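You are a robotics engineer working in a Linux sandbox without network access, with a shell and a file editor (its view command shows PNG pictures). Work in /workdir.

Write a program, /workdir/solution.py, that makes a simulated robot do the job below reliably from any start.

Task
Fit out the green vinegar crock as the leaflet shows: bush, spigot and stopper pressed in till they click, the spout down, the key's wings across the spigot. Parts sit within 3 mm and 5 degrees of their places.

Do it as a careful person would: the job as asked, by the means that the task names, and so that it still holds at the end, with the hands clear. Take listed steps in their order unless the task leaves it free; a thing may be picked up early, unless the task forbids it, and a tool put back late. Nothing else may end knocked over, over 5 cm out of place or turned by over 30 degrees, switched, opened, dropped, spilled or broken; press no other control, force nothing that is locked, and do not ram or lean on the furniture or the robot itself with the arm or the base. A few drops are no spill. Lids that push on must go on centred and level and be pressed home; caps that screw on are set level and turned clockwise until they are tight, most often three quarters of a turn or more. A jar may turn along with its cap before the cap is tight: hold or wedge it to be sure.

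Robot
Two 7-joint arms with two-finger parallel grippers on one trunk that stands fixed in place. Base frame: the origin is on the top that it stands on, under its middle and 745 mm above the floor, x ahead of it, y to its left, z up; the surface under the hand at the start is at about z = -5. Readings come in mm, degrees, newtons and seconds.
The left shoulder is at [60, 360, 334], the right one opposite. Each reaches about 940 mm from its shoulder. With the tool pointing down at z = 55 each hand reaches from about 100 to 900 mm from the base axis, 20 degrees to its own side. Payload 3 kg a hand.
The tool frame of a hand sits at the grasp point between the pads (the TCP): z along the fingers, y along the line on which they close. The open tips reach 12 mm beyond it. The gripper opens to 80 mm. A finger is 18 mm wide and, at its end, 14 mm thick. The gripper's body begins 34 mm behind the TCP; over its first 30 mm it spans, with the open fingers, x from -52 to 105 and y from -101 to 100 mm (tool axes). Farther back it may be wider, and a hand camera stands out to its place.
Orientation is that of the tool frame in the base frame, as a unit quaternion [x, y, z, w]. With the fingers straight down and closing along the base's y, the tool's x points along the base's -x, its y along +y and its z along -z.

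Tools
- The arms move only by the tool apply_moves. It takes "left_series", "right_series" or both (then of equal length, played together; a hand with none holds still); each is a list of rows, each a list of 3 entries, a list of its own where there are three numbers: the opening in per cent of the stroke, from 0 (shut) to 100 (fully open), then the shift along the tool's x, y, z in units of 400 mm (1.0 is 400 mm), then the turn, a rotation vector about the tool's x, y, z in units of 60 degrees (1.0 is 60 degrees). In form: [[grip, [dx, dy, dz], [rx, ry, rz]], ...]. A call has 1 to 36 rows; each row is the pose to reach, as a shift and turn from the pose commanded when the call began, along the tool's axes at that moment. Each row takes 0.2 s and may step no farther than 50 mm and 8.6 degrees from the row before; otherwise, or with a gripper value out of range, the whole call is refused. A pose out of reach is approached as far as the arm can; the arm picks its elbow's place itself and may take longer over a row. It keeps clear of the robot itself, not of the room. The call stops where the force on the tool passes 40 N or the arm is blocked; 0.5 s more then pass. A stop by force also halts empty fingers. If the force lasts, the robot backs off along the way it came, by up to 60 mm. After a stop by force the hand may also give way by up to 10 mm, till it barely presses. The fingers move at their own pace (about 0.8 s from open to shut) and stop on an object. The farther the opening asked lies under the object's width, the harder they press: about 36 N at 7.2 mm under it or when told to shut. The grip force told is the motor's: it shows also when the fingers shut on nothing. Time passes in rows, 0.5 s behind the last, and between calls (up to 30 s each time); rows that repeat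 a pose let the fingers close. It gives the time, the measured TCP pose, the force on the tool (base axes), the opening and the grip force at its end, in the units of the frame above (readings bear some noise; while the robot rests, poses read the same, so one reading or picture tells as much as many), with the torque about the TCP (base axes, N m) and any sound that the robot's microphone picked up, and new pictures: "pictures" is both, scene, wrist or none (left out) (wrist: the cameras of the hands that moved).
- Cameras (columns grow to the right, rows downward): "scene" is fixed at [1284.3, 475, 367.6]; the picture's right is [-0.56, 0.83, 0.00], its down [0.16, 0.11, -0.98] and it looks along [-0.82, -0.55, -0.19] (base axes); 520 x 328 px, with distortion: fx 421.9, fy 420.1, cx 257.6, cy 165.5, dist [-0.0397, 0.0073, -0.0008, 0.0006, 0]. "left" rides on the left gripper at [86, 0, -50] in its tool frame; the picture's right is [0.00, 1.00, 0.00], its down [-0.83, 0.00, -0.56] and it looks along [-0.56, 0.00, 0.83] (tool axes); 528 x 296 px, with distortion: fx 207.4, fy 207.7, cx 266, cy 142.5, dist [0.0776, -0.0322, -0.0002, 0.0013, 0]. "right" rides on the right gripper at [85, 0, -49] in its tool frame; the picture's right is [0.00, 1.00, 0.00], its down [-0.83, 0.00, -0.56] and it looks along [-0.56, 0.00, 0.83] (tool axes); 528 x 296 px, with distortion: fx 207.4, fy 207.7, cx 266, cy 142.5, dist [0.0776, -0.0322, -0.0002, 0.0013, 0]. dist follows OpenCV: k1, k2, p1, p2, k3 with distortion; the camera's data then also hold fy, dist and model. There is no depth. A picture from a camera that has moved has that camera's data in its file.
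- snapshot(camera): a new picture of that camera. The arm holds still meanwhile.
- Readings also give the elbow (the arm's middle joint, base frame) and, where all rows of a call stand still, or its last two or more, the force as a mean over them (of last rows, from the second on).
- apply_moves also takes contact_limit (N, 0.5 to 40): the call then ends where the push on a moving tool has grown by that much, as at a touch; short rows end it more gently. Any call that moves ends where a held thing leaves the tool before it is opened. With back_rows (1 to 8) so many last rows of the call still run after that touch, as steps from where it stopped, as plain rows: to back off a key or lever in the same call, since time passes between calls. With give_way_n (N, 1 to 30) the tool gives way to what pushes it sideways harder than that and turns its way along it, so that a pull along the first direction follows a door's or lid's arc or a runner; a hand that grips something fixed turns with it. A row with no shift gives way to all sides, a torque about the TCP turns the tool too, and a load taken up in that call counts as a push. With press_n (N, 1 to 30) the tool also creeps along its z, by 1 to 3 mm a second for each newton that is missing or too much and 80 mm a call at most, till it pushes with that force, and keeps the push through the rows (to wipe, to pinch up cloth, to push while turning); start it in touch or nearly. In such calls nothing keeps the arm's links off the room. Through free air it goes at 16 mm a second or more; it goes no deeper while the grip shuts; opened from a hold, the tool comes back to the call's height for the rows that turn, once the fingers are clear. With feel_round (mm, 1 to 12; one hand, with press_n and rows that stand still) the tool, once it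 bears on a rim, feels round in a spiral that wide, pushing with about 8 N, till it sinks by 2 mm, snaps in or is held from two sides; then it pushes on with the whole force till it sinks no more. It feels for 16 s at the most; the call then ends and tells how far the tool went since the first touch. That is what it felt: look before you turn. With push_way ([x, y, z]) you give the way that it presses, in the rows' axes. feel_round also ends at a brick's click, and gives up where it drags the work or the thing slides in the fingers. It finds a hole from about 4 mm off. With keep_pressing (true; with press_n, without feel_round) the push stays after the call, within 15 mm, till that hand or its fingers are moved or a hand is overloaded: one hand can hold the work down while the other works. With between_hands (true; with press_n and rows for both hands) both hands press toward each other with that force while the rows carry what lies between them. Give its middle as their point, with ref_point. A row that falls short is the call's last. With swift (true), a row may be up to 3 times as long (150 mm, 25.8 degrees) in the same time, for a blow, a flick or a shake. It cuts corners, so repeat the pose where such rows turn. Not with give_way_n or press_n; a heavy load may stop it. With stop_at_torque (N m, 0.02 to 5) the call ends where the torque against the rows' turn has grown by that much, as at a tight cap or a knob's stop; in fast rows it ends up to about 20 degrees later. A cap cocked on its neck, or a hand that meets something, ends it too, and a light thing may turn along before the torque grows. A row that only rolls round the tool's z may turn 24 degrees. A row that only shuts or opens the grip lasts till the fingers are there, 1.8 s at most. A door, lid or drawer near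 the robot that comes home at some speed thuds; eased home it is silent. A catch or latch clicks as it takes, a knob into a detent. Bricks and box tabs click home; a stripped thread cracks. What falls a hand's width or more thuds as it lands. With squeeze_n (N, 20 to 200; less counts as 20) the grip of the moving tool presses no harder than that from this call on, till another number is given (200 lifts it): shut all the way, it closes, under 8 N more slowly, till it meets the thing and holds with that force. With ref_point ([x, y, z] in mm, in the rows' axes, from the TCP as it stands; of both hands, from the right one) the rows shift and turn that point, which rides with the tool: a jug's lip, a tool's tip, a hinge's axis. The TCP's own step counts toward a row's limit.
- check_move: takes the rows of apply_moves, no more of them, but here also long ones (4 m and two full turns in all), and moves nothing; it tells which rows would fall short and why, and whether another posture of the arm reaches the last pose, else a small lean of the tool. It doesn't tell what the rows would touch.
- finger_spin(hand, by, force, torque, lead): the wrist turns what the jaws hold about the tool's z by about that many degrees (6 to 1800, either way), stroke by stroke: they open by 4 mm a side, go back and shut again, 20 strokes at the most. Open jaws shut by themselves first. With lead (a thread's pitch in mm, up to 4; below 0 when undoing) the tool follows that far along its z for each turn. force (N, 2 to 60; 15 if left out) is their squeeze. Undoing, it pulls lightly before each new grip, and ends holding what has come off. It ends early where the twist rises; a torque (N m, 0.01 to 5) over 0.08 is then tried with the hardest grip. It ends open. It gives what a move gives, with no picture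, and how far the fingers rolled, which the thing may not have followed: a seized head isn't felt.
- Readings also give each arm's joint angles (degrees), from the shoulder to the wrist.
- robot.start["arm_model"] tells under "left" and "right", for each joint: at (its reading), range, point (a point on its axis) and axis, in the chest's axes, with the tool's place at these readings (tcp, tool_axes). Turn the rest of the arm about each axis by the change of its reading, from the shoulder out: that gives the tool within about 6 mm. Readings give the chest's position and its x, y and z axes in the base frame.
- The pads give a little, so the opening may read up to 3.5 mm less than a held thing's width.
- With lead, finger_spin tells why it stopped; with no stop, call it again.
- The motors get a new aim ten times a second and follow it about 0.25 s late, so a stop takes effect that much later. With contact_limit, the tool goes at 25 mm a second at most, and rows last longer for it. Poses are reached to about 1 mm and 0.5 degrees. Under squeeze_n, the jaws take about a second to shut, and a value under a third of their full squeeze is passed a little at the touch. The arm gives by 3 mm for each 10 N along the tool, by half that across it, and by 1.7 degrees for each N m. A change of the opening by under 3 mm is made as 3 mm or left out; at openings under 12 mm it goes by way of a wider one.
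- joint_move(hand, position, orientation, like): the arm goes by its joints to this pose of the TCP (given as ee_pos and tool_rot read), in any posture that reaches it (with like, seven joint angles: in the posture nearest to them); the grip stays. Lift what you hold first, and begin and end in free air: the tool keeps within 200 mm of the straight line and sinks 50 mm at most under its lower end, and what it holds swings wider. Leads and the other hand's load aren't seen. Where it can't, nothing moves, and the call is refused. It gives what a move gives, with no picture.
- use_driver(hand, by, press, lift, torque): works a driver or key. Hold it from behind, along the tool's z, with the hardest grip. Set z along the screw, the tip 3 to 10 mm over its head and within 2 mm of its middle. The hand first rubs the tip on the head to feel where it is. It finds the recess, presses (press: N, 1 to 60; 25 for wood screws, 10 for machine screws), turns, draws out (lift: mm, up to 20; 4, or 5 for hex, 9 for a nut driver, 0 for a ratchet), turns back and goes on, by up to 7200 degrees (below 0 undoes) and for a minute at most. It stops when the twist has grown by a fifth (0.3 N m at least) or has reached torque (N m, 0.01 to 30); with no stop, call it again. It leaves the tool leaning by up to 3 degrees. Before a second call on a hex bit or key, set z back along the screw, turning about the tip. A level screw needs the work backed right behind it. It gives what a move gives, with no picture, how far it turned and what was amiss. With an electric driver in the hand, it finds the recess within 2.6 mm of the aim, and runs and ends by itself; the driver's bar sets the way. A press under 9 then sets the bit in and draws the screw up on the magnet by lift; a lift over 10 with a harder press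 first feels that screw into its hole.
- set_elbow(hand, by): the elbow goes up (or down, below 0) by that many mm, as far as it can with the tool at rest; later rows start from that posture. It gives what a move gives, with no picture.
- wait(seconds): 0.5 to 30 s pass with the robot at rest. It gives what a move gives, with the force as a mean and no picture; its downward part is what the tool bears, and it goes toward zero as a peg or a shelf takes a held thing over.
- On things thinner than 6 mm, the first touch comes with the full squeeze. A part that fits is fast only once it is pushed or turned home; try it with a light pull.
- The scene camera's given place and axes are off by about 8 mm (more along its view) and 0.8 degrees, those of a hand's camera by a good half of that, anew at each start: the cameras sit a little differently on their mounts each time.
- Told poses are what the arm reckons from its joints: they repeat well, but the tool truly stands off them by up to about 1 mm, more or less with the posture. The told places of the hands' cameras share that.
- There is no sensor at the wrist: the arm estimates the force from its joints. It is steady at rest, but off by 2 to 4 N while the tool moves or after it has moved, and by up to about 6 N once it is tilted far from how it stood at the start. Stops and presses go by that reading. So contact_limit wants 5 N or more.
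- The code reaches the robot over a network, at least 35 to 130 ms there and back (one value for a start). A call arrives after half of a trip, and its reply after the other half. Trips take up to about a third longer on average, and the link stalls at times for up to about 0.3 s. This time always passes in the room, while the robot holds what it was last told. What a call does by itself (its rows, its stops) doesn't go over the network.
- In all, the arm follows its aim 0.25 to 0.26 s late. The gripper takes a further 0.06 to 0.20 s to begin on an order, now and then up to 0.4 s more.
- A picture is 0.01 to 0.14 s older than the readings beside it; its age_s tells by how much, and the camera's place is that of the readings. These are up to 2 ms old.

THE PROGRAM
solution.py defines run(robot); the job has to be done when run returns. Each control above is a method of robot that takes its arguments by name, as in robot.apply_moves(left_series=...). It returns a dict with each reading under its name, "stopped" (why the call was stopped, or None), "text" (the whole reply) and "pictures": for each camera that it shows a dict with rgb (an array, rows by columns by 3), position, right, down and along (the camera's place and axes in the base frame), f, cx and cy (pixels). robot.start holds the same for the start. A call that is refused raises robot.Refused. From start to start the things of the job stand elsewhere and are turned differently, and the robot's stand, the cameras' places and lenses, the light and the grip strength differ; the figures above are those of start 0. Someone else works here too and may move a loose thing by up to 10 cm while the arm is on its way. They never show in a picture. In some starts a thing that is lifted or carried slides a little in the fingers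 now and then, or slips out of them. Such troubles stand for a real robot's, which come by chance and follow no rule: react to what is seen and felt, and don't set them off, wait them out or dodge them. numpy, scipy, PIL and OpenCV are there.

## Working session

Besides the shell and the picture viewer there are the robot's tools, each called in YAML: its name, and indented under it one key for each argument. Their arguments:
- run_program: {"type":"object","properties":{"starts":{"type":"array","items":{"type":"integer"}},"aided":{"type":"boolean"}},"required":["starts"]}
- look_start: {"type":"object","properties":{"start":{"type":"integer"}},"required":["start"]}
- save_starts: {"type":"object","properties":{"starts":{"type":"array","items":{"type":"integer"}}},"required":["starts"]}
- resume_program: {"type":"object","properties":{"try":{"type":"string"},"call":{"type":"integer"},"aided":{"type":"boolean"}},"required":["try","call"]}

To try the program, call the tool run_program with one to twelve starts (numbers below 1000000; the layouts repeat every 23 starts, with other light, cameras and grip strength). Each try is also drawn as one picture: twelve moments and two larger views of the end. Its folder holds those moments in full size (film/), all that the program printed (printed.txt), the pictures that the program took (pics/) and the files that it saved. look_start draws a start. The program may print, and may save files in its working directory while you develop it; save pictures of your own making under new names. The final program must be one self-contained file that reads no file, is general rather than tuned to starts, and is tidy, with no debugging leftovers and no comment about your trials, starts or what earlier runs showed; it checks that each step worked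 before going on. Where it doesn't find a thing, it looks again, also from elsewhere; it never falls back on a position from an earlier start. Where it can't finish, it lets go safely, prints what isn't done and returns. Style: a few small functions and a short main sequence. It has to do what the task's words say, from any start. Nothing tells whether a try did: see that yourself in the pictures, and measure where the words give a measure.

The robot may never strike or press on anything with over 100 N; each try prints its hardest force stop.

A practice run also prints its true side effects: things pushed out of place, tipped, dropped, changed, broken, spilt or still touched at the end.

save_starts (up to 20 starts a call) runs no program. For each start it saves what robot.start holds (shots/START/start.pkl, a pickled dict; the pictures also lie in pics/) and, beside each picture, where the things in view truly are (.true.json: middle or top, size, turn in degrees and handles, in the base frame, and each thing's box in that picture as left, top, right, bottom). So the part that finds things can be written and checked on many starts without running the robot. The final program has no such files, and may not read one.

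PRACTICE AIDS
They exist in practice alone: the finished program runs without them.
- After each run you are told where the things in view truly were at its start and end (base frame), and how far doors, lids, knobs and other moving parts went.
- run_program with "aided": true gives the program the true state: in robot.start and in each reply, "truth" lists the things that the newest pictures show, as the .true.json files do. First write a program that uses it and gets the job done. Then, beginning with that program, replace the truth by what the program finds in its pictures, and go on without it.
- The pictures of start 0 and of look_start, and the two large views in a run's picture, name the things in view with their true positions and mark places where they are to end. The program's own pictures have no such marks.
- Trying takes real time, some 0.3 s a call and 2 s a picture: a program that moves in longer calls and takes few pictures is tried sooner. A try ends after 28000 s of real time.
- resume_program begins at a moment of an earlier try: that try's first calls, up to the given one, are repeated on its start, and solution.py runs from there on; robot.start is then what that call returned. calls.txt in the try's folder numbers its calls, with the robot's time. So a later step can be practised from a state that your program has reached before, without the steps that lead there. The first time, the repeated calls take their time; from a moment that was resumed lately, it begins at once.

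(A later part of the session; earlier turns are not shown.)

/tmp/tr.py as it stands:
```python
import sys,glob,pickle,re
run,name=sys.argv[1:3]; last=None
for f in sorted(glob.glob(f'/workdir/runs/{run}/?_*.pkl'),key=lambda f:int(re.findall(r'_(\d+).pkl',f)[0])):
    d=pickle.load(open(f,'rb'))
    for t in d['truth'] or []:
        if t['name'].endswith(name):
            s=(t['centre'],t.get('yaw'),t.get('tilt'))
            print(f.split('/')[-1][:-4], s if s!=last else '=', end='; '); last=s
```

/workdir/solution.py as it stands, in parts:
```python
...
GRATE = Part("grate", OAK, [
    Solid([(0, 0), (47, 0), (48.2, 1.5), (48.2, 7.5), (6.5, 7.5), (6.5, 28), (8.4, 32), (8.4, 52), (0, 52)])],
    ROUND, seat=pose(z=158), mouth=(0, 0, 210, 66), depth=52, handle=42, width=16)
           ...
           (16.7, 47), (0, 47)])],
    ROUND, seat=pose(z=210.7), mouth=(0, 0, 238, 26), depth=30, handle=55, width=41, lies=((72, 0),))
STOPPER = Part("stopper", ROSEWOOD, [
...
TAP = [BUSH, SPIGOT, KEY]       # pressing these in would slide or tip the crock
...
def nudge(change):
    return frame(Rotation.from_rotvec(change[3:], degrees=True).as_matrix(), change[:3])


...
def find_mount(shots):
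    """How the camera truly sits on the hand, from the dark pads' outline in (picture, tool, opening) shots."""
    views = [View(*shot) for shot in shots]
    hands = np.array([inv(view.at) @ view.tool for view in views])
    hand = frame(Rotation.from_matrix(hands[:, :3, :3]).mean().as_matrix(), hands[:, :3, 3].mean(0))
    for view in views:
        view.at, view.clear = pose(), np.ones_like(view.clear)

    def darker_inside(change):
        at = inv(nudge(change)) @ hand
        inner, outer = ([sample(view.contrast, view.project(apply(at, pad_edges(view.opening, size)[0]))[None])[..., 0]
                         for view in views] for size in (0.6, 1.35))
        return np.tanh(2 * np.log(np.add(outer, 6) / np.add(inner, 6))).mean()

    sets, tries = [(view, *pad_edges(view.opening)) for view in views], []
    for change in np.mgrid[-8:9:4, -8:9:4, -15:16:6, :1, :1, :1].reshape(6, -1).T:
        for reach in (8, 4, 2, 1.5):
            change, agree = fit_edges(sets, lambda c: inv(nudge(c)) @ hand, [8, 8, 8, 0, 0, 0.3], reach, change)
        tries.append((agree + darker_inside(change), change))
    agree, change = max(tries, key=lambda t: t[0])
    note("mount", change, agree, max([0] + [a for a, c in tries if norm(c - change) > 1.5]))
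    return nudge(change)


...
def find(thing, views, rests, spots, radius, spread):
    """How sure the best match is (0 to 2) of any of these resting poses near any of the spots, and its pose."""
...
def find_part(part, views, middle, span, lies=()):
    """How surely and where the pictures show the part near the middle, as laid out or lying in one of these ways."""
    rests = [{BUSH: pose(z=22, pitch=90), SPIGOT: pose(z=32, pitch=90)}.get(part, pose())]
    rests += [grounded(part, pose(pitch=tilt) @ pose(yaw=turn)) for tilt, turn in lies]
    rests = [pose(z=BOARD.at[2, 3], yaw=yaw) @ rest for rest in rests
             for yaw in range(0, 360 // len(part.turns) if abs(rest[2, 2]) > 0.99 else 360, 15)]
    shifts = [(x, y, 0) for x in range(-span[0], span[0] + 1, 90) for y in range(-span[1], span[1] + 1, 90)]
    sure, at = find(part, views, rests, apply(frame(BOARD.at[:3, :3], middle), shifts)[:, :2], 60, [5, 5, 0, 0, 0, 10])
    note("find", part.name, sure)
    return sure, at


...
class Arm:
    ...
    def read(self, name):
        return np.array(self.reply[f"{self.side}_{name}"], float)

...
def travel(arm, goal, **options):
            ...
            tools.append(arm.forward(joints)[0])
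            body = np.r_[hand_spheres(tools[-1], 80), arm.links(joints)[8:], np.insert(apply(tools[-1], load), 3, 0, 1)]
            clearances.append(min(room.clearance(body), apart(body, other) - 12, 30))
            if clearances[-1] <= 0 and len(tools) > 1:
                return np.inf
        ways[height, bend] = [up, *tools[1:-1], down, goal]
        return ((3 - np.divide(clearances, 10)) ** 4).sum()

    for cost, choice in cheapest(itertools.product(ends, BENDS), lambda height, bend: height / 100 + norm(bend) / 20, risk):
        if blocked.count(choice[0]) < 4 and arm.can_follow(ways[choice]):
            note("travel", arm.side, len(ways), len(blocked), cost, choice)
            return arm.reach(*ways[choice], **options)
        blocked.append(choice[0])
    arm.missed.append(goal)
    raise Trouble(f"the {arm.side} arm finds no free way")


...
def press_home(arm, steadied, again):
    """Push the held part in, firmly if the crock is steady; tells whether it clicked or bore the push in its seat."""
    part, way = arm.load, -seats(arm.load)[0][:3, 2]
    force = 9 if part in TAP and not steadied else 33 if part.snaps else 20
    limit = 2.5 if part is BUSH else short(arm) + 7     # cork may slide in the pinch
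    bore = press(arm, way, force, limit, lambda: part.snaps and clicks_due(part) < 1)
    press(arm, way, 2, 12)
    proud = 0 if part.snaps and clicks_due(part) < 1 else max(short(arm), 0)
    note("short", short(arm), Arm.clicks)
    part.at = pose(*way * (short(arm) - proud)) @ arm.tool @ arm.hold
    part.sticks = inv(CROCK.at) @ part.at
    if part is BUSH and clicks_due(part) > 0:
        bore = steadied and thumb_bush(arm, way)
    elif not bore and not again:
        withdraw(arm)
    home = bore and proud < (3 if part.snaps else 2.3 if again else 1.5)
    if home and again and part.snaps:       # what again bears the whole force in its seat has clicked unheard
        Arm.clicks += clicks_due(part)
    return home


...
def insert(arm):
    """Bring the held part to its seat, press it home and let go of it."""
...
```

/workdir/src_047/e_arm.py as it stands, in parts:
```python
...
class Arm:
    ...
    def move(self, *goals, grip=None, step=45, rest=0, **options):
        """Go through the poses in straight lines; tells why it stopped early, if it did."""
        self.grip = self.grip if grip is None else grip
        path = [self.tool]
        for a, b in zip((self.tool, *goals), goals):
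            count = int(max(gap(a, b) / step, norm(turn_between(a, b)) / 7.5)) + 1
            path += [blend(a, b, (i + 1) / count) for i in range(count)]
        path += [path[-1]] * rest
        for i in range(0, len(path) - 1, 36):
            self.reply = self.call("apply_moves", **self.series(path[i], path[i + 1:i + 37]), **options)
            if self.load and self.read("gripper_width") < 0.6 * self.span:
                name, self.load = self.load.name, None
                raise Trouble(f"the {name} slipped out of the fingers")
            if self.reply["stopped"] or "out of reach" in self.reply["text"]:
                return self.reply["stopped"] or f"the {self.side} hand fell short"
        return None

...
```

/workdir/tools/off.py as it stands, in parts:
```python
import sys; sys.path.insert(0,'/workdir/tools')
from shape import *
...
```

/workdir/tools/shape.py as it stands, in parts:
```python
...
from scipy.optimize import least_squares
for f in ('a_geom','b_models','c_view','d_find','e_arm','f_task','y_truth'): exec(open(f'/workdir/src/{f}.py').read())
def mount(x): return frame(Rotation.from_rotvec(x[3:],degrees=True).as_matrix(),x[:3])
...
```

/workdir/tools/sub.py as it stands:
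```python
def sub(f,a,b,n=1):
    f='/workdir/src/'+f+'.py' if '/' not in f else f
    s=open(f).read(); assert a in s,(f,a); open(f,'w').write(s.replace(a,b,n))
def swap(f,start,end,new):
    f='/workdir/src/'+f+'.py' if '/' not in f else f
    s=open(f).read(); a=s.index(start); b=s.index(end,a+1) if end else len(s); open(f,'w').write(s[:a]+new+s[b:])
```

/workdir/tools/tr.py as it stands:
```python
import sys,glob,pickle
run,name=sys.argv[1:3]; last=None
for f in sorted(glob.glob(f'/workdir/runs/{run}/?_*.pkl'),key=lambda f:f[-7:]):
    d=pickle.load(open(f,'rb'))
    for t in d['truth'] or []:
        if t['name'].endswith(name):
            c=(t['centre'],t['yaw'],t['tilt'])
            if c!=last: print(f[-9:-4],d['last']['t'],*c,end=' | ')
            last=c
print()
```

View /workdir/runs/050_start54/film.png

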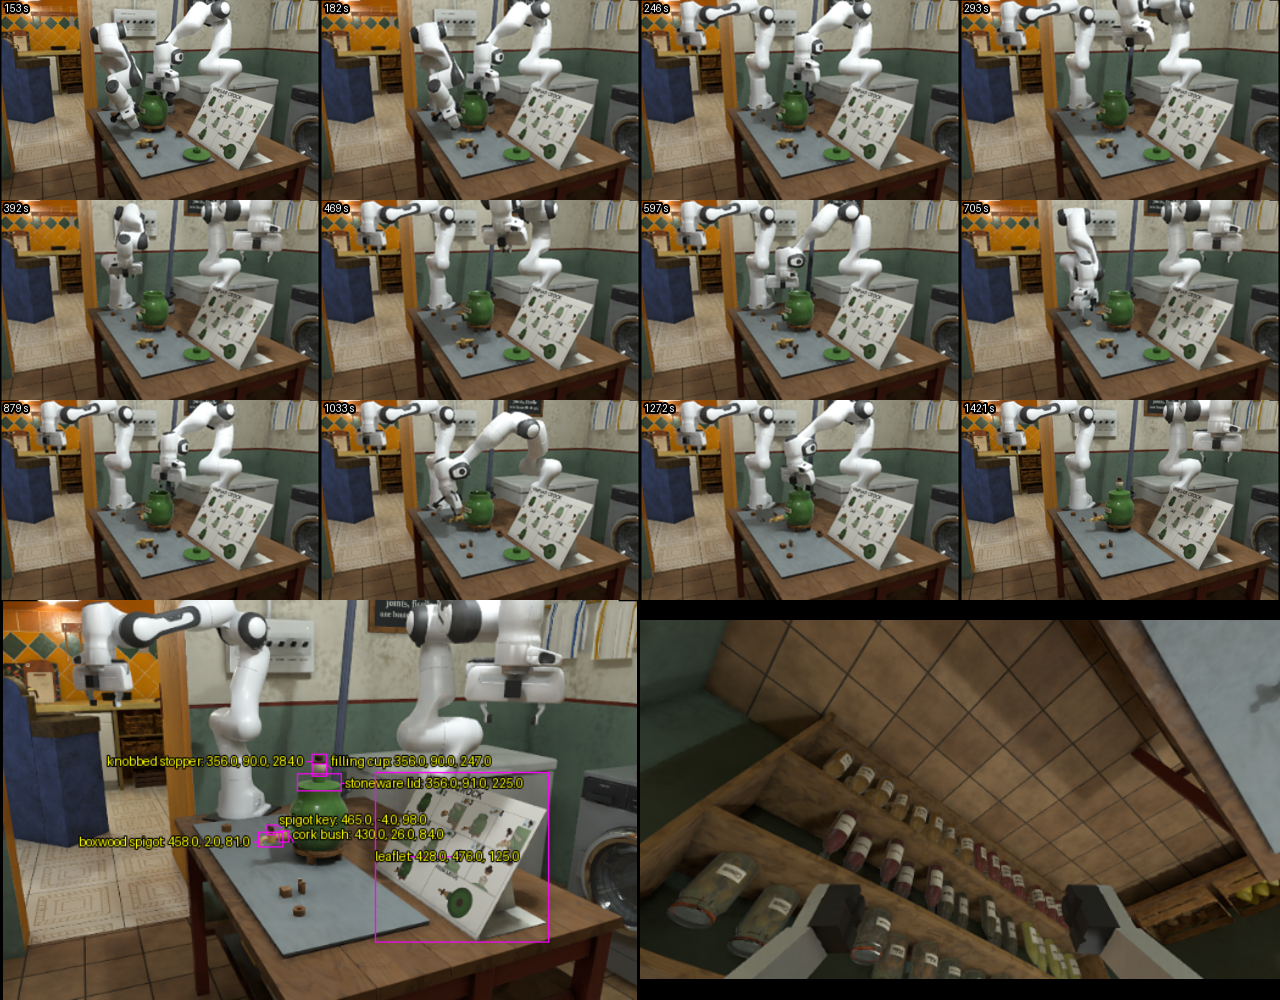

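run_program:
  starts: [54,56,62,64,42,66,67,68,69,70,71,72]
  aided: true

```text
start 54: the program ran to its end; ended at 798 s after 467 calls; force stops 0; side effects: none; picture: runs/051_start54/film.png
truly, at the start (base frame, mm): spigot key middle [658.0, 201.0, 26.0], turned -10.0 degrees; round wooden grate middle [135.0, -122.0, 30.0], turned -179.0 degrees; stoneware lid middle [605.0, 376.0, 24.0], turned -49.0 degrees; filling cup middle [223.0, -256.0, 36.0], turned 56.0 degrees; cork bush middle [330.0, -170.0, 27.0], turned 47.0 degrees; boxwood spigot middle [616.0, 124.0, 33.0], turned 47.0 degrees; knobbed stopper middle [425.0, 235.0, 23.0], turned 19.0 degrees; leaflet middle [428.0, 476.0, 125.0], turned 46.0 degrees; stoneware crock middle [381.0, 57.0, 109.0], turned 47.0 degrees; crock parts board middle [425.0, 15.0, 15.0], turned 47.0 degrees
truly, at the end (base frame, mm): spigot key middle [481.0, -32.0, 98.0], turned -131.0 degrees; stoneware lid middle [375.0, 62.0, 225.0], turned -2.0 degrees; filling cup middle [375.0, 62.0, 247.0], turned 13.0 degrees; cork bush middle [447.0, -1.0, 84.0], turned 48.0 degrees; boxwood spigot middle [475.0, -26.0, 81.0], turned 48.0 degrees; knobbed stopper middle [375.0, 62.0, 284.0], turned 81.0 degrees; leaflet middle [428.0, 476.0, 125.0], turned 46.0 degrees

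start 56: the program ran to its end; ended at 804 s after 467 calls; force stops 0; side effects: none; picture: runs/051_start56/film.png
truly, at the start (base frame, mm): spigot key middle [462.0, 87.0, 27.0], turned 168.0 degrees; round wooden grate middle [434.0, -630.0, 31.0], turned -94.0 degrees; stoneware lid middle [488.0, 215.0, 25.0], turned -116.0 degrees; filling cup middle [583.0, -626.0, 37.0], turned -20.0 degrees; cork bush middle [564.0, -405.0, 27.0], turned 88.0 degrees; boxwood spigot middle [589.0, 4.0, 34.0], turned 88.0 degrees; knobbed stopper middle [386.0, -16.0, 24.0], turned -41.0 degrees; stoneware crock middle [454.0, -201.0, 110.0], turned 88.0 degrees; crock parts board middle [514.0, -203.0, 16.0], turned 88.0 degrees
truly, at the end (base frame, mm): spigot key middle [587.0, -203.0, 99.0], turned -91.0 degrees; stoneware lid middle [445.0, -201.0, 226.0], turned -27.0 degrees; filling cup middle [445.0, -201.0, 248.0], turned 24.0 degrees; cork bush middle [541.0, -203.0, 85.0], turned 89.0 degrees; boxwood spigot middle [579.0, -203.0, 82.0], turned 89.0 degrees; knobbed stopper middle [445.0, -201.0, 285.0], turned 78.0 degrees

start 62: the program ran to its end; ended at 792 s after 458 calls; force stops 0; side effects: none; picture: runs/051_start62/film.png
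truly, at the start (base frame, mm): spigot key middle [619.0, 411.0, 32.0], turned 129.0 degrees; round wooden grate middle [58.0, -114.0, 36.0], turned -129.0 degrees; stoneware lid middle [700.0, 323.0, 30.0], turned -109.0 degrees; filling cup middle [241.0, -210.0, 42.0], turned -118.0 degrees; cork bush middle [318.0, -136.0, 32.0], turned 52.0 degrees; boxwood spigot middle [578.0, 181.0, 39.0], turned 52.0 degrees; knobbed stopper middle [424.0, 280.0, 29.0], turned 12.0 degrees; leaflet middle [364.0, 516.0, 131.0], turned 52.0 degrees; stoneware crock middle [349.0, 93.0, 115.0], turned 52.0 degrees; crock parts board middle [396.0, 56.0, 21.0], turned 52.0 degrees
truly, at the end (base frame, mm): spigot key middle [453.0, 12.0, 104.0], turned 52.0 degrees; stoneware lid middle [340.0, 100.0, 231.0], turned -31.0 degrees; filling cup middle [341.0, 100.0, 253.0], turned 143.0 degrees; cork bush middle [417.0, 40.0, 90.0], turned 52.0 degrees; boxwood spigot middle [446.0, 17.0, 87.0], turned 52.0 degrees; knobbed stopper middle [341.0, 100.0, 290.0], turned -86.0 degrees; leaflet middle [364.0, 516.0, 131.0], turned 52.0 degrees

start 64: the program ran to its end; ended at 785 s after 467 calls; force stops 0; side effects: none; picture: runs/051_start64/film.png
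truly, at the start (base frame, mm): spigot key middle [437.0, 74.0, 30.0], turned 145.0 degrees; round wooden grate middle [272.0, -544.0, 34.0], turned 129.0 degrees; stoneware lid middle [451.0, 204.0, 28.0], turned -44.0 degrees; filling cup middle [412.0, -404.0, 40.0], turned 3.0 degrees; cork bush middle [478.0, -375.0, 30.0], turned 78.0 degrees; boxwood spigot middle [575.0, 24.0, 37.0], turned 78.0 degrees; knobbed stopper middle [420.0, -32.0, 27.0], turned -6.0 degrees; stoneware crock middle [406.0, -154.0, 113.0], turned 78.0 degrees
truly, at the end (base frame, mm): spigot key middle [536.0, -180.0, 102.0], turned 79.0 degrees; stoneware lid middle [397.0, -152.0, 229.0], turned 155.0 degrees; filling cup middle [397.0, -152.0, 251.0], turned 51.0 degrees; cork bush middle [491.0, -171.0, 88.0], turned 78.0 degrees; boxwood spigot middle [528.0, -179.0, 85.0], turned 78.0 degrees; knobbed stopper middle [397.0, -152.0, 288.0], turned -49.0 degrees
truly, parts that move: brown carton left bottom flap turns from 90 (shut) to 0 (open) degrees: 0 at the start, 0 to 0 on the way, 0 at the end; brown carton front bottom flap turns from 90 (shut) to 0 (open) degrees: 0 at the start, 0 to 0 on the way, 0 at the end; brown carton back bottom flap turns from 90 (shut) to 0 (open) degrees: 0 at the start, 0 to 0 on the way, 0 at the end

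start 42: the program ran to its end; ended at 738 s after 450 calls; force stops 0; side effects: none; picture: runs/051_start42/film.png
truly, at the start (base frame, mm): spigot key middle [671.0, 126.0, 28.0], turned -138.0 degrees; round wooden grate middle [106.0, -225.0, 32.0], turned -48.0 degrees; stoneware lid middle [681.0, 248.0, 26.0], turned 40.0 degrees; filling cup middle [199.0, -264.0, 38.0], turned 178.0 degrees; cork bush middle [338.0, -185.0, 28.0], turned 41.0 degrees; boxwood spigot middle [653.0, 79.0, 35.0], turned 41.0 degrees; knobbed stopper middle [482.0, 149.0, 24.0], turned -101.0 degrees; leaflet middle [384.0, 425.0, 126.0], turned 34.0 degrees; stoneware crock middle [411.0, 35.0, 111.0], turned 41.0 degrees; crock parts board middle [451.0, -10.0, 16.0], turned 41.0 degrees
truly, at the end (base frame, mm): spigot key middle [497.0, -65.0, 100.0], turned -140.0 degrees; stoneware lid middle [405.0, 44.0, 227.0], turned 53.0 degrees; filling cup middle [406.0, 44.0, 249.0], turned 128.0 degrees; cork bush middle [467.0, -30.0, 86.0], turned 40.0 degrees; boxwood spigot middle [491.0, -59.0, 82.0], turned 40.0 degrees; knobbed stopper middle [406.0, 44.0, 285.0], turned -120.0 degrees; leaflet middle [384.0, 425.0, 126.0], turned 34.0 degrees
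truly, parts that move: brown carton left bottom flap turns from 90 (shut) to 0 (open) degrees: 0 at the start, 0 to 0 on the way, 0 at the end; brown carton front bottom flap turns from 90 (shut) to 0 (open) degrees: 0 at the start, 0 to 0 on the way, 0 at the end; brown carton back bottom flap turns from 90 (shut) to 0 (open) degrees: 0 at the start, 0 to 0 on the way, 0 at the end; brown carton right bottom flap turns from 90 (shut) to 0 (open) degrees: -0 at the start, -0 to -0 on the way, -0 at the end
grate: the grate has turned in the fingers

start 66: the program ran to its end; ended at 759 s after 429 calls; force stops 0; side effects: none; picture: runs/051_start66/film.png
truly, at the start (base frame, mm): spigot key middle [572.0, 322.0, 28.0], turned -109.0 degrees; round wooden grate middle [230.0, -77.0, 32.0], turned -172.0 degrees; stoneware lid middle [729.0, 350.0, 26.0], turned -104.0 degrees; filling cup middle [238.0, -313.0, 38.0], turned 149.0 degrees; cork bush middle [332.0, -153.0, 28.0], turned 41.0 degrees; boxwood spigot middle [649.0, 107.0, 35.0], turned 41.0 degrees; knobbed stopper middle [519.0, 264.0, 24.0], turned -34.0 degrees; stoneware crock middle [407.0, 66.0, 111.0], turned 41.0 degrees; leaflet middle [411.0, 436.0, 126.0], turned 56.0 degrees; crock parts board middle [446.0, 20.0, 16.0], turned 41.0 degrees
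truly, at the end (base frame, mm): spigot key middle [494.0, -34.0, 100.0], turned -139.0 degrees; stoneware lid middle [400.0, 74.0, 227.0], turned -94.0 degrees; filling cup middle [400.0, 73.0, 249.0], turned 130.0 degrees; cork bush middle [464.0, 0.0, 86.0], turned 41.0 degrees; boxwood spigot middle [489.0, -28.0, 82.0], turned 41.0 degrees; knobbed stopper middle [400.0, 73.0, 285.0], turned -24.0 degrees; leaflet middle [411.0, 436.0, 126.0], turned 56.0 degrees
grate: the grate slipped out of the fingers

start 67: the program ran to its end; ended at 817 s after 467 calls; force stops 0; side effects: none; picture: runs/051_start67/film.png
truly, at the start (base frame, mm): spigot key middle [773.0, 118.0, 28.0], turned -159.0 degrees; round wooden grate middle [155.0, -90.0, 32.0], turned -107.0 degrees; stoneware lid middle [763.0, 269.0, 26.0], turned -100.0 degrees; filling cup middle [246.0, -328.0, 38.0], turned -28.0 degrees; cork bush middle [336.0, -177.0, 28.0], turned 44.0 degrees; boxwood spigot middle [638.0, 101.0, 35.0], turned 44.0 degrees; knobbed stopper middle [496.0, 126.0, 25.0], turned -33.0 degrees; leaflet middle [397.0, 474.0, 127.0], turned 30.0 degrees; stoneware crock middle [399.0, 47.0, 111.0], turned 44.0 degrees; crock parts board middle [441.0, 3.0, 17.0], turned 44.0 degrees
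truly, at the end (base frame, mm): spigot key middle [489.0, -50.0, 100.0], turned 44.0 degrees; stoneware lid middle [391.0, 54.0, 227.0], turned -118.0 degrees; filling cup middle [390.0, 55.0, 249.0], turned -75.0 degrees; cork bush middle [458.0, -17.0, 86.0], turned 43.0 degrees; boxwood spigot middle [483.0, -44.0, 83.0], turned 43.0 degrees; knobbed stopper middle [390.0, 55.0, 286.0], turned -20.0 degrees; leaflet middle [397.0, 474.0, 127.0], turned 30.0 degrees

start 68: the program ran to its end; ended at 821 s after 480 calls; force stops 0; side effects: none; picture: runs/051_start68/film.png
truly, at the start (base frame, mm): spigot key middle [703.0, 285.0, 28.0], turned -109.0 degrees; round wooden grate middle [467.0, -468.0, 32.0], turned 45.0 degrees; stoneware lid middle [536.0, 316.0, 26.0], turned 164.0 degrees; filling cup middle [431.0, -346.0, 38.0], turned -122.0 degrees; cork bush middle [495.0, -240.0, 28.0], turned 77.0 degrees; boxwood spigot middle [599.0, 156.0, 35.0], turned 77.0 degrees; knobbed stopper middle [458.0, 133.0, 25.0], turned 22.0 degrees; stoneware crock middle [427.0, -19.0, 111.0], turned 77.0 degrees; crock parts board middle [486.0, -33.0, 17.0], turned 77.0 degrees
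truly, at the end (base frame, mm): spigot key middle [557.0, -49.0, 100.0], turned 77.0 degrees; stoneware lid middle [417.0, -15.0, 227.0], turned 122.0 degrees; filling cup middle [417.0, -14.0, 249.0], turned -105.0 degrees; cork bush middle [512.0, -38.0, 86.0], turned 77.0 degrees; boxwood spigot middle [549.0, -47.0, 83.0], turned 77.0 degrees; knobbed stopper middle [417.0, -14.0, 286.0], turned -51.0 degrees
truly, parts that move: brown carton left bottom flap turns from 90 (shut) to 0 (open) degrees: 0 at the start, 0 to 0 on the way, 0 at the end; brown carton front bottom flap turns from 90 (shut) to 0 (open) degrees: 0 at the start, 0 to 0 on the way, 0 at the end; brown carton back bottom flap turns from 90 (shut) to 0 (open) degrees: 0 at the start, 0 to 0 on the way, 0 at the end; brown carton right bottom flap turns from 90 (shut) to 0 (open) degrees: -0 at the start, -0 to -0 on the way, -0 at the end
key: the key slipped out of the fingers
grate: the grate slipped out of the fingers

start 69: the program ran to its end; ended at 907 s after 528 calls; force stops 0; side effects: none; picture: runs/051_start69/film.png
truly, at the start (base frame, mm): spigot key middle [576.0, 303.0, 33.0], turned 93.0 degrees; round wooden grate middle [306.0, -332.0, 37.0], turned 91.0 degrees; stoneware lid middle [466.0, 279.0, 31.0], turned -28.0 degrees; filling cup middle [474.0, -417.0, 43.0], turned -120.0 degrees; cork bush middle [518.0, -313.0, 33.0], turned 81.0 degrees; boxwood spigot middle [591.0, 90.0, 40.0], turned 81.0 degrees; knobbed stopper middle [367.0, 80.0, 30.0], turned 140.0 degrees; stoneware crock middle [433.0, -98.0, 116.0], turned 81.0 degrees; crock parts board middle [493.0, -107.0, 22.0], turned 81.0 degrees; leaflet middle [223.0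, 199.0, 132.0], turned 78.0 degrees
truly, at the end (base frame, mm): spigot key middle [565.0, -119.0, 105.0], turned 81.0 degrees; stoneware lid middle [424.0, -97.0, 232.0], turned -7.0 degrees; filling cup middle [424.0, -97.0, 254.0], turned 132.0 degrees; cork bush middle [520.0, -111.0, 91.0], turned 81.0 degrees; boxwood spigot middle [557.0, -117.0, 88.0], turned 81.0 degrees; knobbed stopper middle [424.0, -97.0, 291.0], turned -139.0 degrees
cup: no hand can take the cup as it lies

start 70: the program ran to its end; ended at 801 s after 459 calls; force stops 0; side effects: none; picture: runs/051_start70/film.png
truly, at the start (base frame, mm): spigot key middle [590.0, 340.0, 24.0], turned 74.0 degrees; round wooden grate middle [508.0, -417.0, 28.0], turned 69.0 degrees; stoneware lid middle [468.0, 340.0, 22.0], turned 82.0 degrees; filling cup middle [619.0, -313.0, 34.0], turned 158.0 degrees; cork bush middle [560.0, -253.0, 24.0], turned 83.0 degrees; boxwood spigot middle [622.0, 153.0, 31.0], turned 83.0 degrees; knobbed stopper middle [465.0, 93.0, 21.0], turned 118.0 degrees; stoneware crock middle [469.0, -39.0, 107.0], turned 83.0 degrees; leaflet middle [226.0, 283.0, 123.0], turned 79.0 degrees; crock parts board middle [529.0, -47.0, 13.0], turned 83.0 degrees
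truly, at the end (base frame, mm): spigot key middle [601.0, -55.0, 96.0], turned 84.0 degrees; stoneware lid middle [459.0, -38.0, 223.0], turned 105.0 degrees; filling cup middle [458.0, -38.0, 245.0], turned 63.0 degrees; cork bush middle [556.0, -50.0, 82.0], turned 83.0 degrees; boxwood spigot middle [593.0, -54.0, 79.0], turned 83.0 degrees; knobbed stopper middle [458.0, -38.0, 282.0], turned 112.0 degrees
truly, parts that move: brown carton left bottom flap turns from 90 (shut) to 0 (open) degrees: 0 at the start, 0 to 0 on the way, 0 at the end; brown carton front bottom flap turns from 90 (shut) to 0 (open) degrees: 0 at the start, 0 to 0 on the way, 0 at the end; brown carton back bottom flap turns from 90 (shut) to 0 (open) degrees: 0 at the start, 0 to 0 on the way, 0 at the end

start 71: the program ran to its end; ended at 986 s after 569 calls; force stops 1, the hardest at 40 N; side effects: none; picture: runs/051_start71/film.png
truly, at the start (base frame, mm): spigot key middle [703.0, 221.0, 33.0], turned 36.0 degrees; round wooden grate middle [298.0, -404.0, 37.0], turned 151.0 degrees; stoneware lid middle [580.0, 282.0, 31.0], turned -126.0 degrees; filling cup middle [568.0, -386.0, 43.0], turned 22.0 degrees; cork bush middle [527.0, -267.0, 33.0], turned 78.0 degrees; boxwood spigot middle [620.0, 132.0, 40.0], turned 78.0 degrees; knobbed stopper middle [410.0, 133.0, 30.0], turned -89.0 degrees; stoneware crock middle [453.0, -48.0, 116.0], turned 78.0 degrees; leaflet middle [280.0, 242.0, 132.0], turned 80.0 degrees
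truly, at the end (base frame, mm): spigot key middle [584.0, -74.0, 105.0], turned -101.0 degrees; stoneware lid middle [443.0, -45.0, 232.0], turned -87.0 degrees; filling cup middle [443.0, -45.0, 254.0], turned 124.0 degrees; cork bush middle [539.0, -65.0, 91.0], turned 78.0 degrees; boxwood spigot middle [576.0, -72.0, 88.0], turned 78.0 degrees; knobbed stopper middle [443.0, -45.0, 291.0], turned -100.0 degrees
cup: the cup slipped out of the fingers
cup: the cup slipped out of the fingers
stopper: the stopper has turned in the fingers

start 72: the program ran to its end; ended at 823 s after 487 calls; force stops 0; side effects: none; picture: runs/051_start72/film.png
truly, at the start (base frame, mm): spigot key middle [631.0, 295.0, 32.0], turned 114.0 degrees; round wooden grate middle [325.0, -362.0, 36.0], turned 0.0 degrees; stoneware lid middle [493.0, 315.0, 30.0], turned -11.0 degrees; filling cup middle [417.0, -389.0, 42.0], turned -79.0 degrees; cork bush middle [561.0, -264.0, 32.0], turned 83.0 degrees; boxwood spigot middle [622.0, 141.0, 39.0], turned 83.0 degrees; knobbed stopper middle [420.0, 180.0, 29.0], turned -144.0 degrees; stoneware crock middle [470.0, -51.0, 115.0], turned 83.0 degrees; leaflet middle [229.0, 221.0, 131.0], turned 76.0 degrees; crock parts board middle [530.0, -59.0, 21.0], turned 83.0 degrees
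truly, at the end (base frame, mm): spigot key middle [600.0, -69.0, 104.0], turned 83.0 degrees; stoneware lid middle [459.0, -49.0, 231.0], turned 10.0 degrees; filling cup middle [459.0, -50.0, 253.0], turned -86.0 degrees; cork bush middle [556.0, -63.0, 90.0], turned 82.0 degrees; boxwood spigot middle [593.0, -68.0, 87.0], turned 82.0 degrees; knobbed stopper middle [459.0, -50.0, 290.0], turned -83.0 degrees
truly, parts that move: brown carton left bottom flap turns from 90 (shut) to 0 (open) degrees: 0 at the start, 0 to 0 on the way, 0 at the end; brown carton front bottom flap turns from 90 (shut) to 0 (open) degrees: 0 at the start, 0 to 0 on the way, 0 at the end; brown carton back bottom flap turns from 90 (shut) to 0 (open) degrees: 0 at the start, 0 to 0 on the way, 0 at the end
```

```bash
cd /workdir && cp -r src src_051; ./ps 051 bush key | cut -c1-170; grep -n "MOVED" runs/051_start*/log.txt | cut -c1-170; grep -B4 -A2 "passed its limit" runs/051_start71/log.txt | sed -E 's/apply_moves //; s/ q=\[[^]]*\]//' | cut -c1-200; python3 /tmp/tr.py 051_start69 cup | sed -E 's/[lr]_[0-9]+ =; ([lr]_[0-9]+ =; )+/... \1/g'; grep -c CAUGHT runs/051*/log.txt | grep -v :0
```

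```text
-- bush
051_42 |r60 R [ 0.3 -1.2 -0.9] y-0.6 t90 s1.21 s1 s-2.35 snap@19 =>y0.3 t90
051_54 |r60 R [ 0.4 -0.9 -0. ] y1 t90 s1.42 s1.15 snap@16 s-0.47 =>y-0.1 t90
051_56 |r45 R [ 0.4 0. -0.1] y0.1 t90 s1.8 s1.61 snap@14 s0.38 =>y0.2 t90
051_62 |r60 R [ 0.5 -1.3 -0.1] y-0 t90 s1.39 s1.09 s-1.23 snap@17 =>y-0.4 t90
051_64 |r45 R [-0.6 0.4 0.8] y-0.2 t90 s1.53 s1.42 s-1.26 snap@19 =>y-0 t90
051_66 |r60 R [ 0.5 -0.2 0.2] y-0.8 t91 s1.52 s1.31 snap@11 s0 =>y-0.2 t90
051_67 |r60 R [ 1. -0.5 -1.1] y-0.4 t91 s-0.14 s-0.29 s-2.98 snap@19 =>y0.5 t90
051_68 |r60 R [-0.1 0.5 -0.6] y-0.3 t90 s0.47 s0.12 snap@13 s-0.93 =>y0.5 t90
051_69 |r45 R [ 1.1 -0.3 1.6] y-0.8 t90 s1.88 s1.62 snap@17 s-0.6 =>y-0.1 t90
051_70 |r0 |r60 R [0. 0.2 0.3] y-0.3 t90 s1.57 s1.36 snap@19 s-0.99 =>y0.6 t90
051_71 |r0 |r60 R [ 1. -0.5 0. ] y0.2 t88 s0.69 s0.3 snap@12 s-0.67 =>y0.2 t90
051_72 |r60 R [ 1. 1.1 -1.1] y-2 t88 s2.55 s2.34 snap@20 s-0.46 =>y0.2 t90
-- key
051_42 |r30 R [-0. -1.3 -0.9] y0.6 t1 s15.8 s14.11 s-0.1 =>y0.4 t1
051_54 |l15 [-0.6 0.1 -0.6] y0.1 t0 s18.6 s17 s17.3 |r35 R s0.97 =>y-0.9 t1
051_56 |r5 [-0. 0.2 -1. ] y0.3 t0 s12.05 s4.25 s4.55 |r35 R s0.28 =>y0.1 t1
051_62 |l15 [-0.1 0.5 -1. ] y0.4 t0 s18.85 s16.55 s16.85 |r35 R s1.06 =>y-0.4 t0
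051_64 |r15 [ 0.9 0.2 -0.7] y-0.2 t1 s14.93 s13.03 s13.33 |r30 R s0.26 =>y-1 t2
051_66 |l25 [ 0.1 0.5 -0.8] y-0.4 t0 s19.03 s-0.29 s0.11 =>y-0.3 t0
051_67 |l10 [ 0.2 0.8 -1. ] y-0 t0 s17.84 s15.94 s16.34 |r35 R s0.23 =>y-1.1 t0
051_68 |l10 T |l10 [ 0.2 -0.3 0.5] y-0.1 t0 s0.58 s-0.02 s0.38 =>y0.2 t0
051_69 |l15 [-0.1 -0.6 -0. ] y0.3 t0 s16.15 s13.35 s13.55 |r35 R s0.79 =>y0.1 t1
051_70 |l15 [-0.4 -0.6 -1.2] y-0.5 t1 s8.74 s0.25 s0.55 =>y-0.4 t0
051_71 |l10 [ 0.1 -0.2 0. ] y0.5 t0 s18.13 s16.43 s16.83 |r35 R s0.17 =>y-0.5 t1
051_72 |l15 [-0.4 0.2 -0.6] y-0.3 t0 s16.18 s15.08 s15.28 |r35 s0.79 =>y-1.3 t0
runs/051_start54/log.txt:400:# MOVED grate [136.0, -122.0, 30.0] -> [151.0, -202.0, 30.0] yaw -179.0->-177.0 tilt 0
runs/051_start54/log.txt:402:# MOVED grate [151.0, -202.0, 30.0] -> [153.0, -211.0, 30.0] yaw -177.0->-177.0 tilt 0
runs/051_start66/log.txt:363:# MOVED grate [264.0, -81.0, 32.0] -> [316.0, -87.0, 32.0] yaw 179.0->178.0 tilt 0
runs/051_start69/log.txt:557:# MOVED cup [474.0, -417.0, 43.0] -> [440.0, -364.0, 43.0] yaw -120.0->-175.0 tilt 180
363 right {} t=671.1 p=[446.0, -46.0, 211.9] F=[-5.9, -2.4, 18.5] w=16.0/29.8 
# press 20 2.0 3 [-4.3 -1.8 -0. ]
364 right {} t=672.3 p=[445.9, -46.1, 211.8] F=[-0.8, 1.4, 9.8] w=16.0/30.1 
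365 right {} t=673.4 p=[445.9, -46.1, 211.8] F=[-1.2, 0.3, 5.6] w=16.0/30.0 
366 right {} t=674.9 p=[445.5, -46.6, 211.5] F=[-1.4, -0.3, -0.5] w=16.0/30.1 stops so far: 1, the hardest at 40 N | stopped in row 3 (right hand): the force on the tool passed its limit at 40 N (the 
# press 2 -3.1 2 [ 0.4  0.9 -0. ]
# short -1.37 2
l_003 ([474.0, -417.0, 43.0], -120.0, 0); ... r_387 =; r_390 ([440.0, -364.0, 43.0], -175.0, 180); ... r_425 =; r_438 ([427.0, -381.0, 25.0], 50.0, 72); ... r_453 =; r_458 ([404.0, -121.0, 328.0], 133.0, 1); r_460 ([441.0, -73.0, 328.0], 133.0, 1); r_463 ([424.0, -96.0, 288.0], 133.0, 1); r_479 ([424.0, -97.0, 254.0], 132.0, 0); ... l_524 =; 
```

```bash
cd /workdir && cat > /tmp/ed3.py <<'EOF'
import sys; sys.path.insert(0,'/workdir/tools')
from sub import *
sub('f_task','''    force = 9 if part in TAP and not steadied else 33 if part.snaps else 20
''','''    force = 9 if part is GRATE or (part in TAP and not steadied) else 33 if part.snaps else 20
''')
sub('b_models','''handle=55, width=41, lies=((72, 0),))''','''handle=55, width=41, lies=((72, 0), (180, 0)))''')
EOF
python3 /tmp/ed3.py; cat > final.py <<'EOF'
import re
s=''.join(open(f'/workdir/src/{n}.py').read() for n in 'a_geom b_models c_view d_find e_arm f_task'.split())
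s=re.sub(r'^ *(note|check)\(.*\n','',s,flags=re.M)
for a,b in [('''    agree, change = max(tries, key=lambda t: t[0])
    return nudge(change)''','''    return nudge(max(tries, key=lambda t: t[0])[1])'''),
 ('    sure, at = find(part, views, rests, apply','    return find(part, views, rests, apply'),('    return sure, at\n',''),
 ('for cost, choice in cheapest','for _, choice in cheapest')]:
    assert s.count(a)==1,a
    s=s.replace(a,b)
open('/workdir/solution.py','w').write(s)
for i,l in enumerate(s.split('\n'),1):
    if len(l)>120: print(i,len(l),l)
EOF
python3 final.py; python3 -m pyflakes solution.py 2>&1 | head; wc solution.py; grep -nP '\n\n\n\n' solution.py; python3 - <<'EOF'
import re
s=open('/workdir/solution.py').read()
print([s[m.end():m.end()+40] for m in re.finditer(r'\n{4,}',s)], [s[m.start():m.end()+70] for m in re.finditer(r'[^\n]\n\n?(def|class|# ---)',s) if '---' not in s[m.start()-70:m.start()]])
import ast,collections
t=ast.parse(s); names=collections.Counter(re.findall(r'\w+',s))
print([n.name for n in ast.walk(t) if isinstance(n,(ast.FunctionDef,ast.ClassDef)) and names[n.name]<2])
for f in ast.walk(t):
    if isinstance(f,ast.FunctionDef):
        st={n.id for n in ast.walk(f) if isinstance(n,ast.Name) and isinstance(n.ctx,ast.Store)}|{a.arg for a in f.args.args}; ld={n.id for n in ast.walk(f) if isinstance(n,ast.Name) and isinstance(n.ctx,ast.Load)}
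        if st-ld-{'_','self'}: print(f.name, st-ld-{'_','self'})
print(sorted([(f.end_lineno-f.lineno+1,f.name) for f in ast.walk(t) if isinstance(f,ast.FunctionDef)])[-12:])
EOF
```

```text
423 123     tries = [(*slide(thing, pose(*spot) @ rest, view, radius), view) for view in views for spot in spots for rest in rests]
427 121         if sum(gap(at, other) < 15 for _, other in fits) < 4 and (thing not in PARTS or room.has_place(thing, at, view)):
435 123     sure, at = find(BOARD, views, [pose(z=7, yaw=yaw) for yaw in range(-90, 90, 3)], [(450, 0)], 350, [20, 20, 0, 0, 0, 3])
496 121         starts += [CROCK.at @ part.seat @ pose(pitch=sag) @ pose(z=out) for sag in (2, 7, 13) for out in range(1, 20, 4)]
565 121         return (sample(view.clear, view.project(cloud)[None]) & ~hidden(cloud, view.eye, view.bodies(part))).mean() > 0.7
619 122             joints[:3] += np.array([-1, 0, 1]) * (joints[0] - np.clip(joints[0], -55, 55))     # the elbow shuns the trunk
788 121     for _, choice in cheapest(itertools.product(ends, BENDS), lambda height, bend: height / 100 + norm(bend) / 20, risk):
865 128     spots = apply(BOARD.at, [(x, side * y, 0) for x, y in ((-70, 160), (110, 130), (-70, 370), (110, 370)) for side in (1, -1)])
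944 122     """The grasp that best suits both where the part lies and where it goes, or None. `seating` keeps costs once found."""
1123 125     """Draw the crock a little away from a part that lies too close to it. Raised at the front, it slides without tipping."""
1139 121     """If the part cannot be taken for its seat, set aside the loose part in its way, or else stand it up in the open."""
1159 123     slides = [plumb @ pose(z=z, pitch=pitch) @ inv(plumb) for z in (0, -2, 2, 4, 7, 10, 13) for pitch in (0, -5, 5, -9, 9)]
1273 127     return agree > 0.35 and (part.snaps or ((inv(seat) @ at)[2, 3] < 3 and abs(turn_between(seat, at)[2]) * (part is KEY) < 4))
python3.13: No module named pyflakes
 1368  9132 68951 solution.py
[] [')\nclass Thing:\n    """Something in the workplace; `at` is its pose while that', ')\nclass Part(Thing):\n    """A thing that goes into its seat along its own -z.']
[]
[(19, 'plan_seating'), (20, 'find_mount'), (21, 'easiest'), (21, 'pick'), (23, 'survey'), (24, '__init__'), (24, 'fit'), (24, 'free_place'), (24, 'slide'), (27, 'fit_edges'), (28, 'travel'), (32, 'insert')]
```

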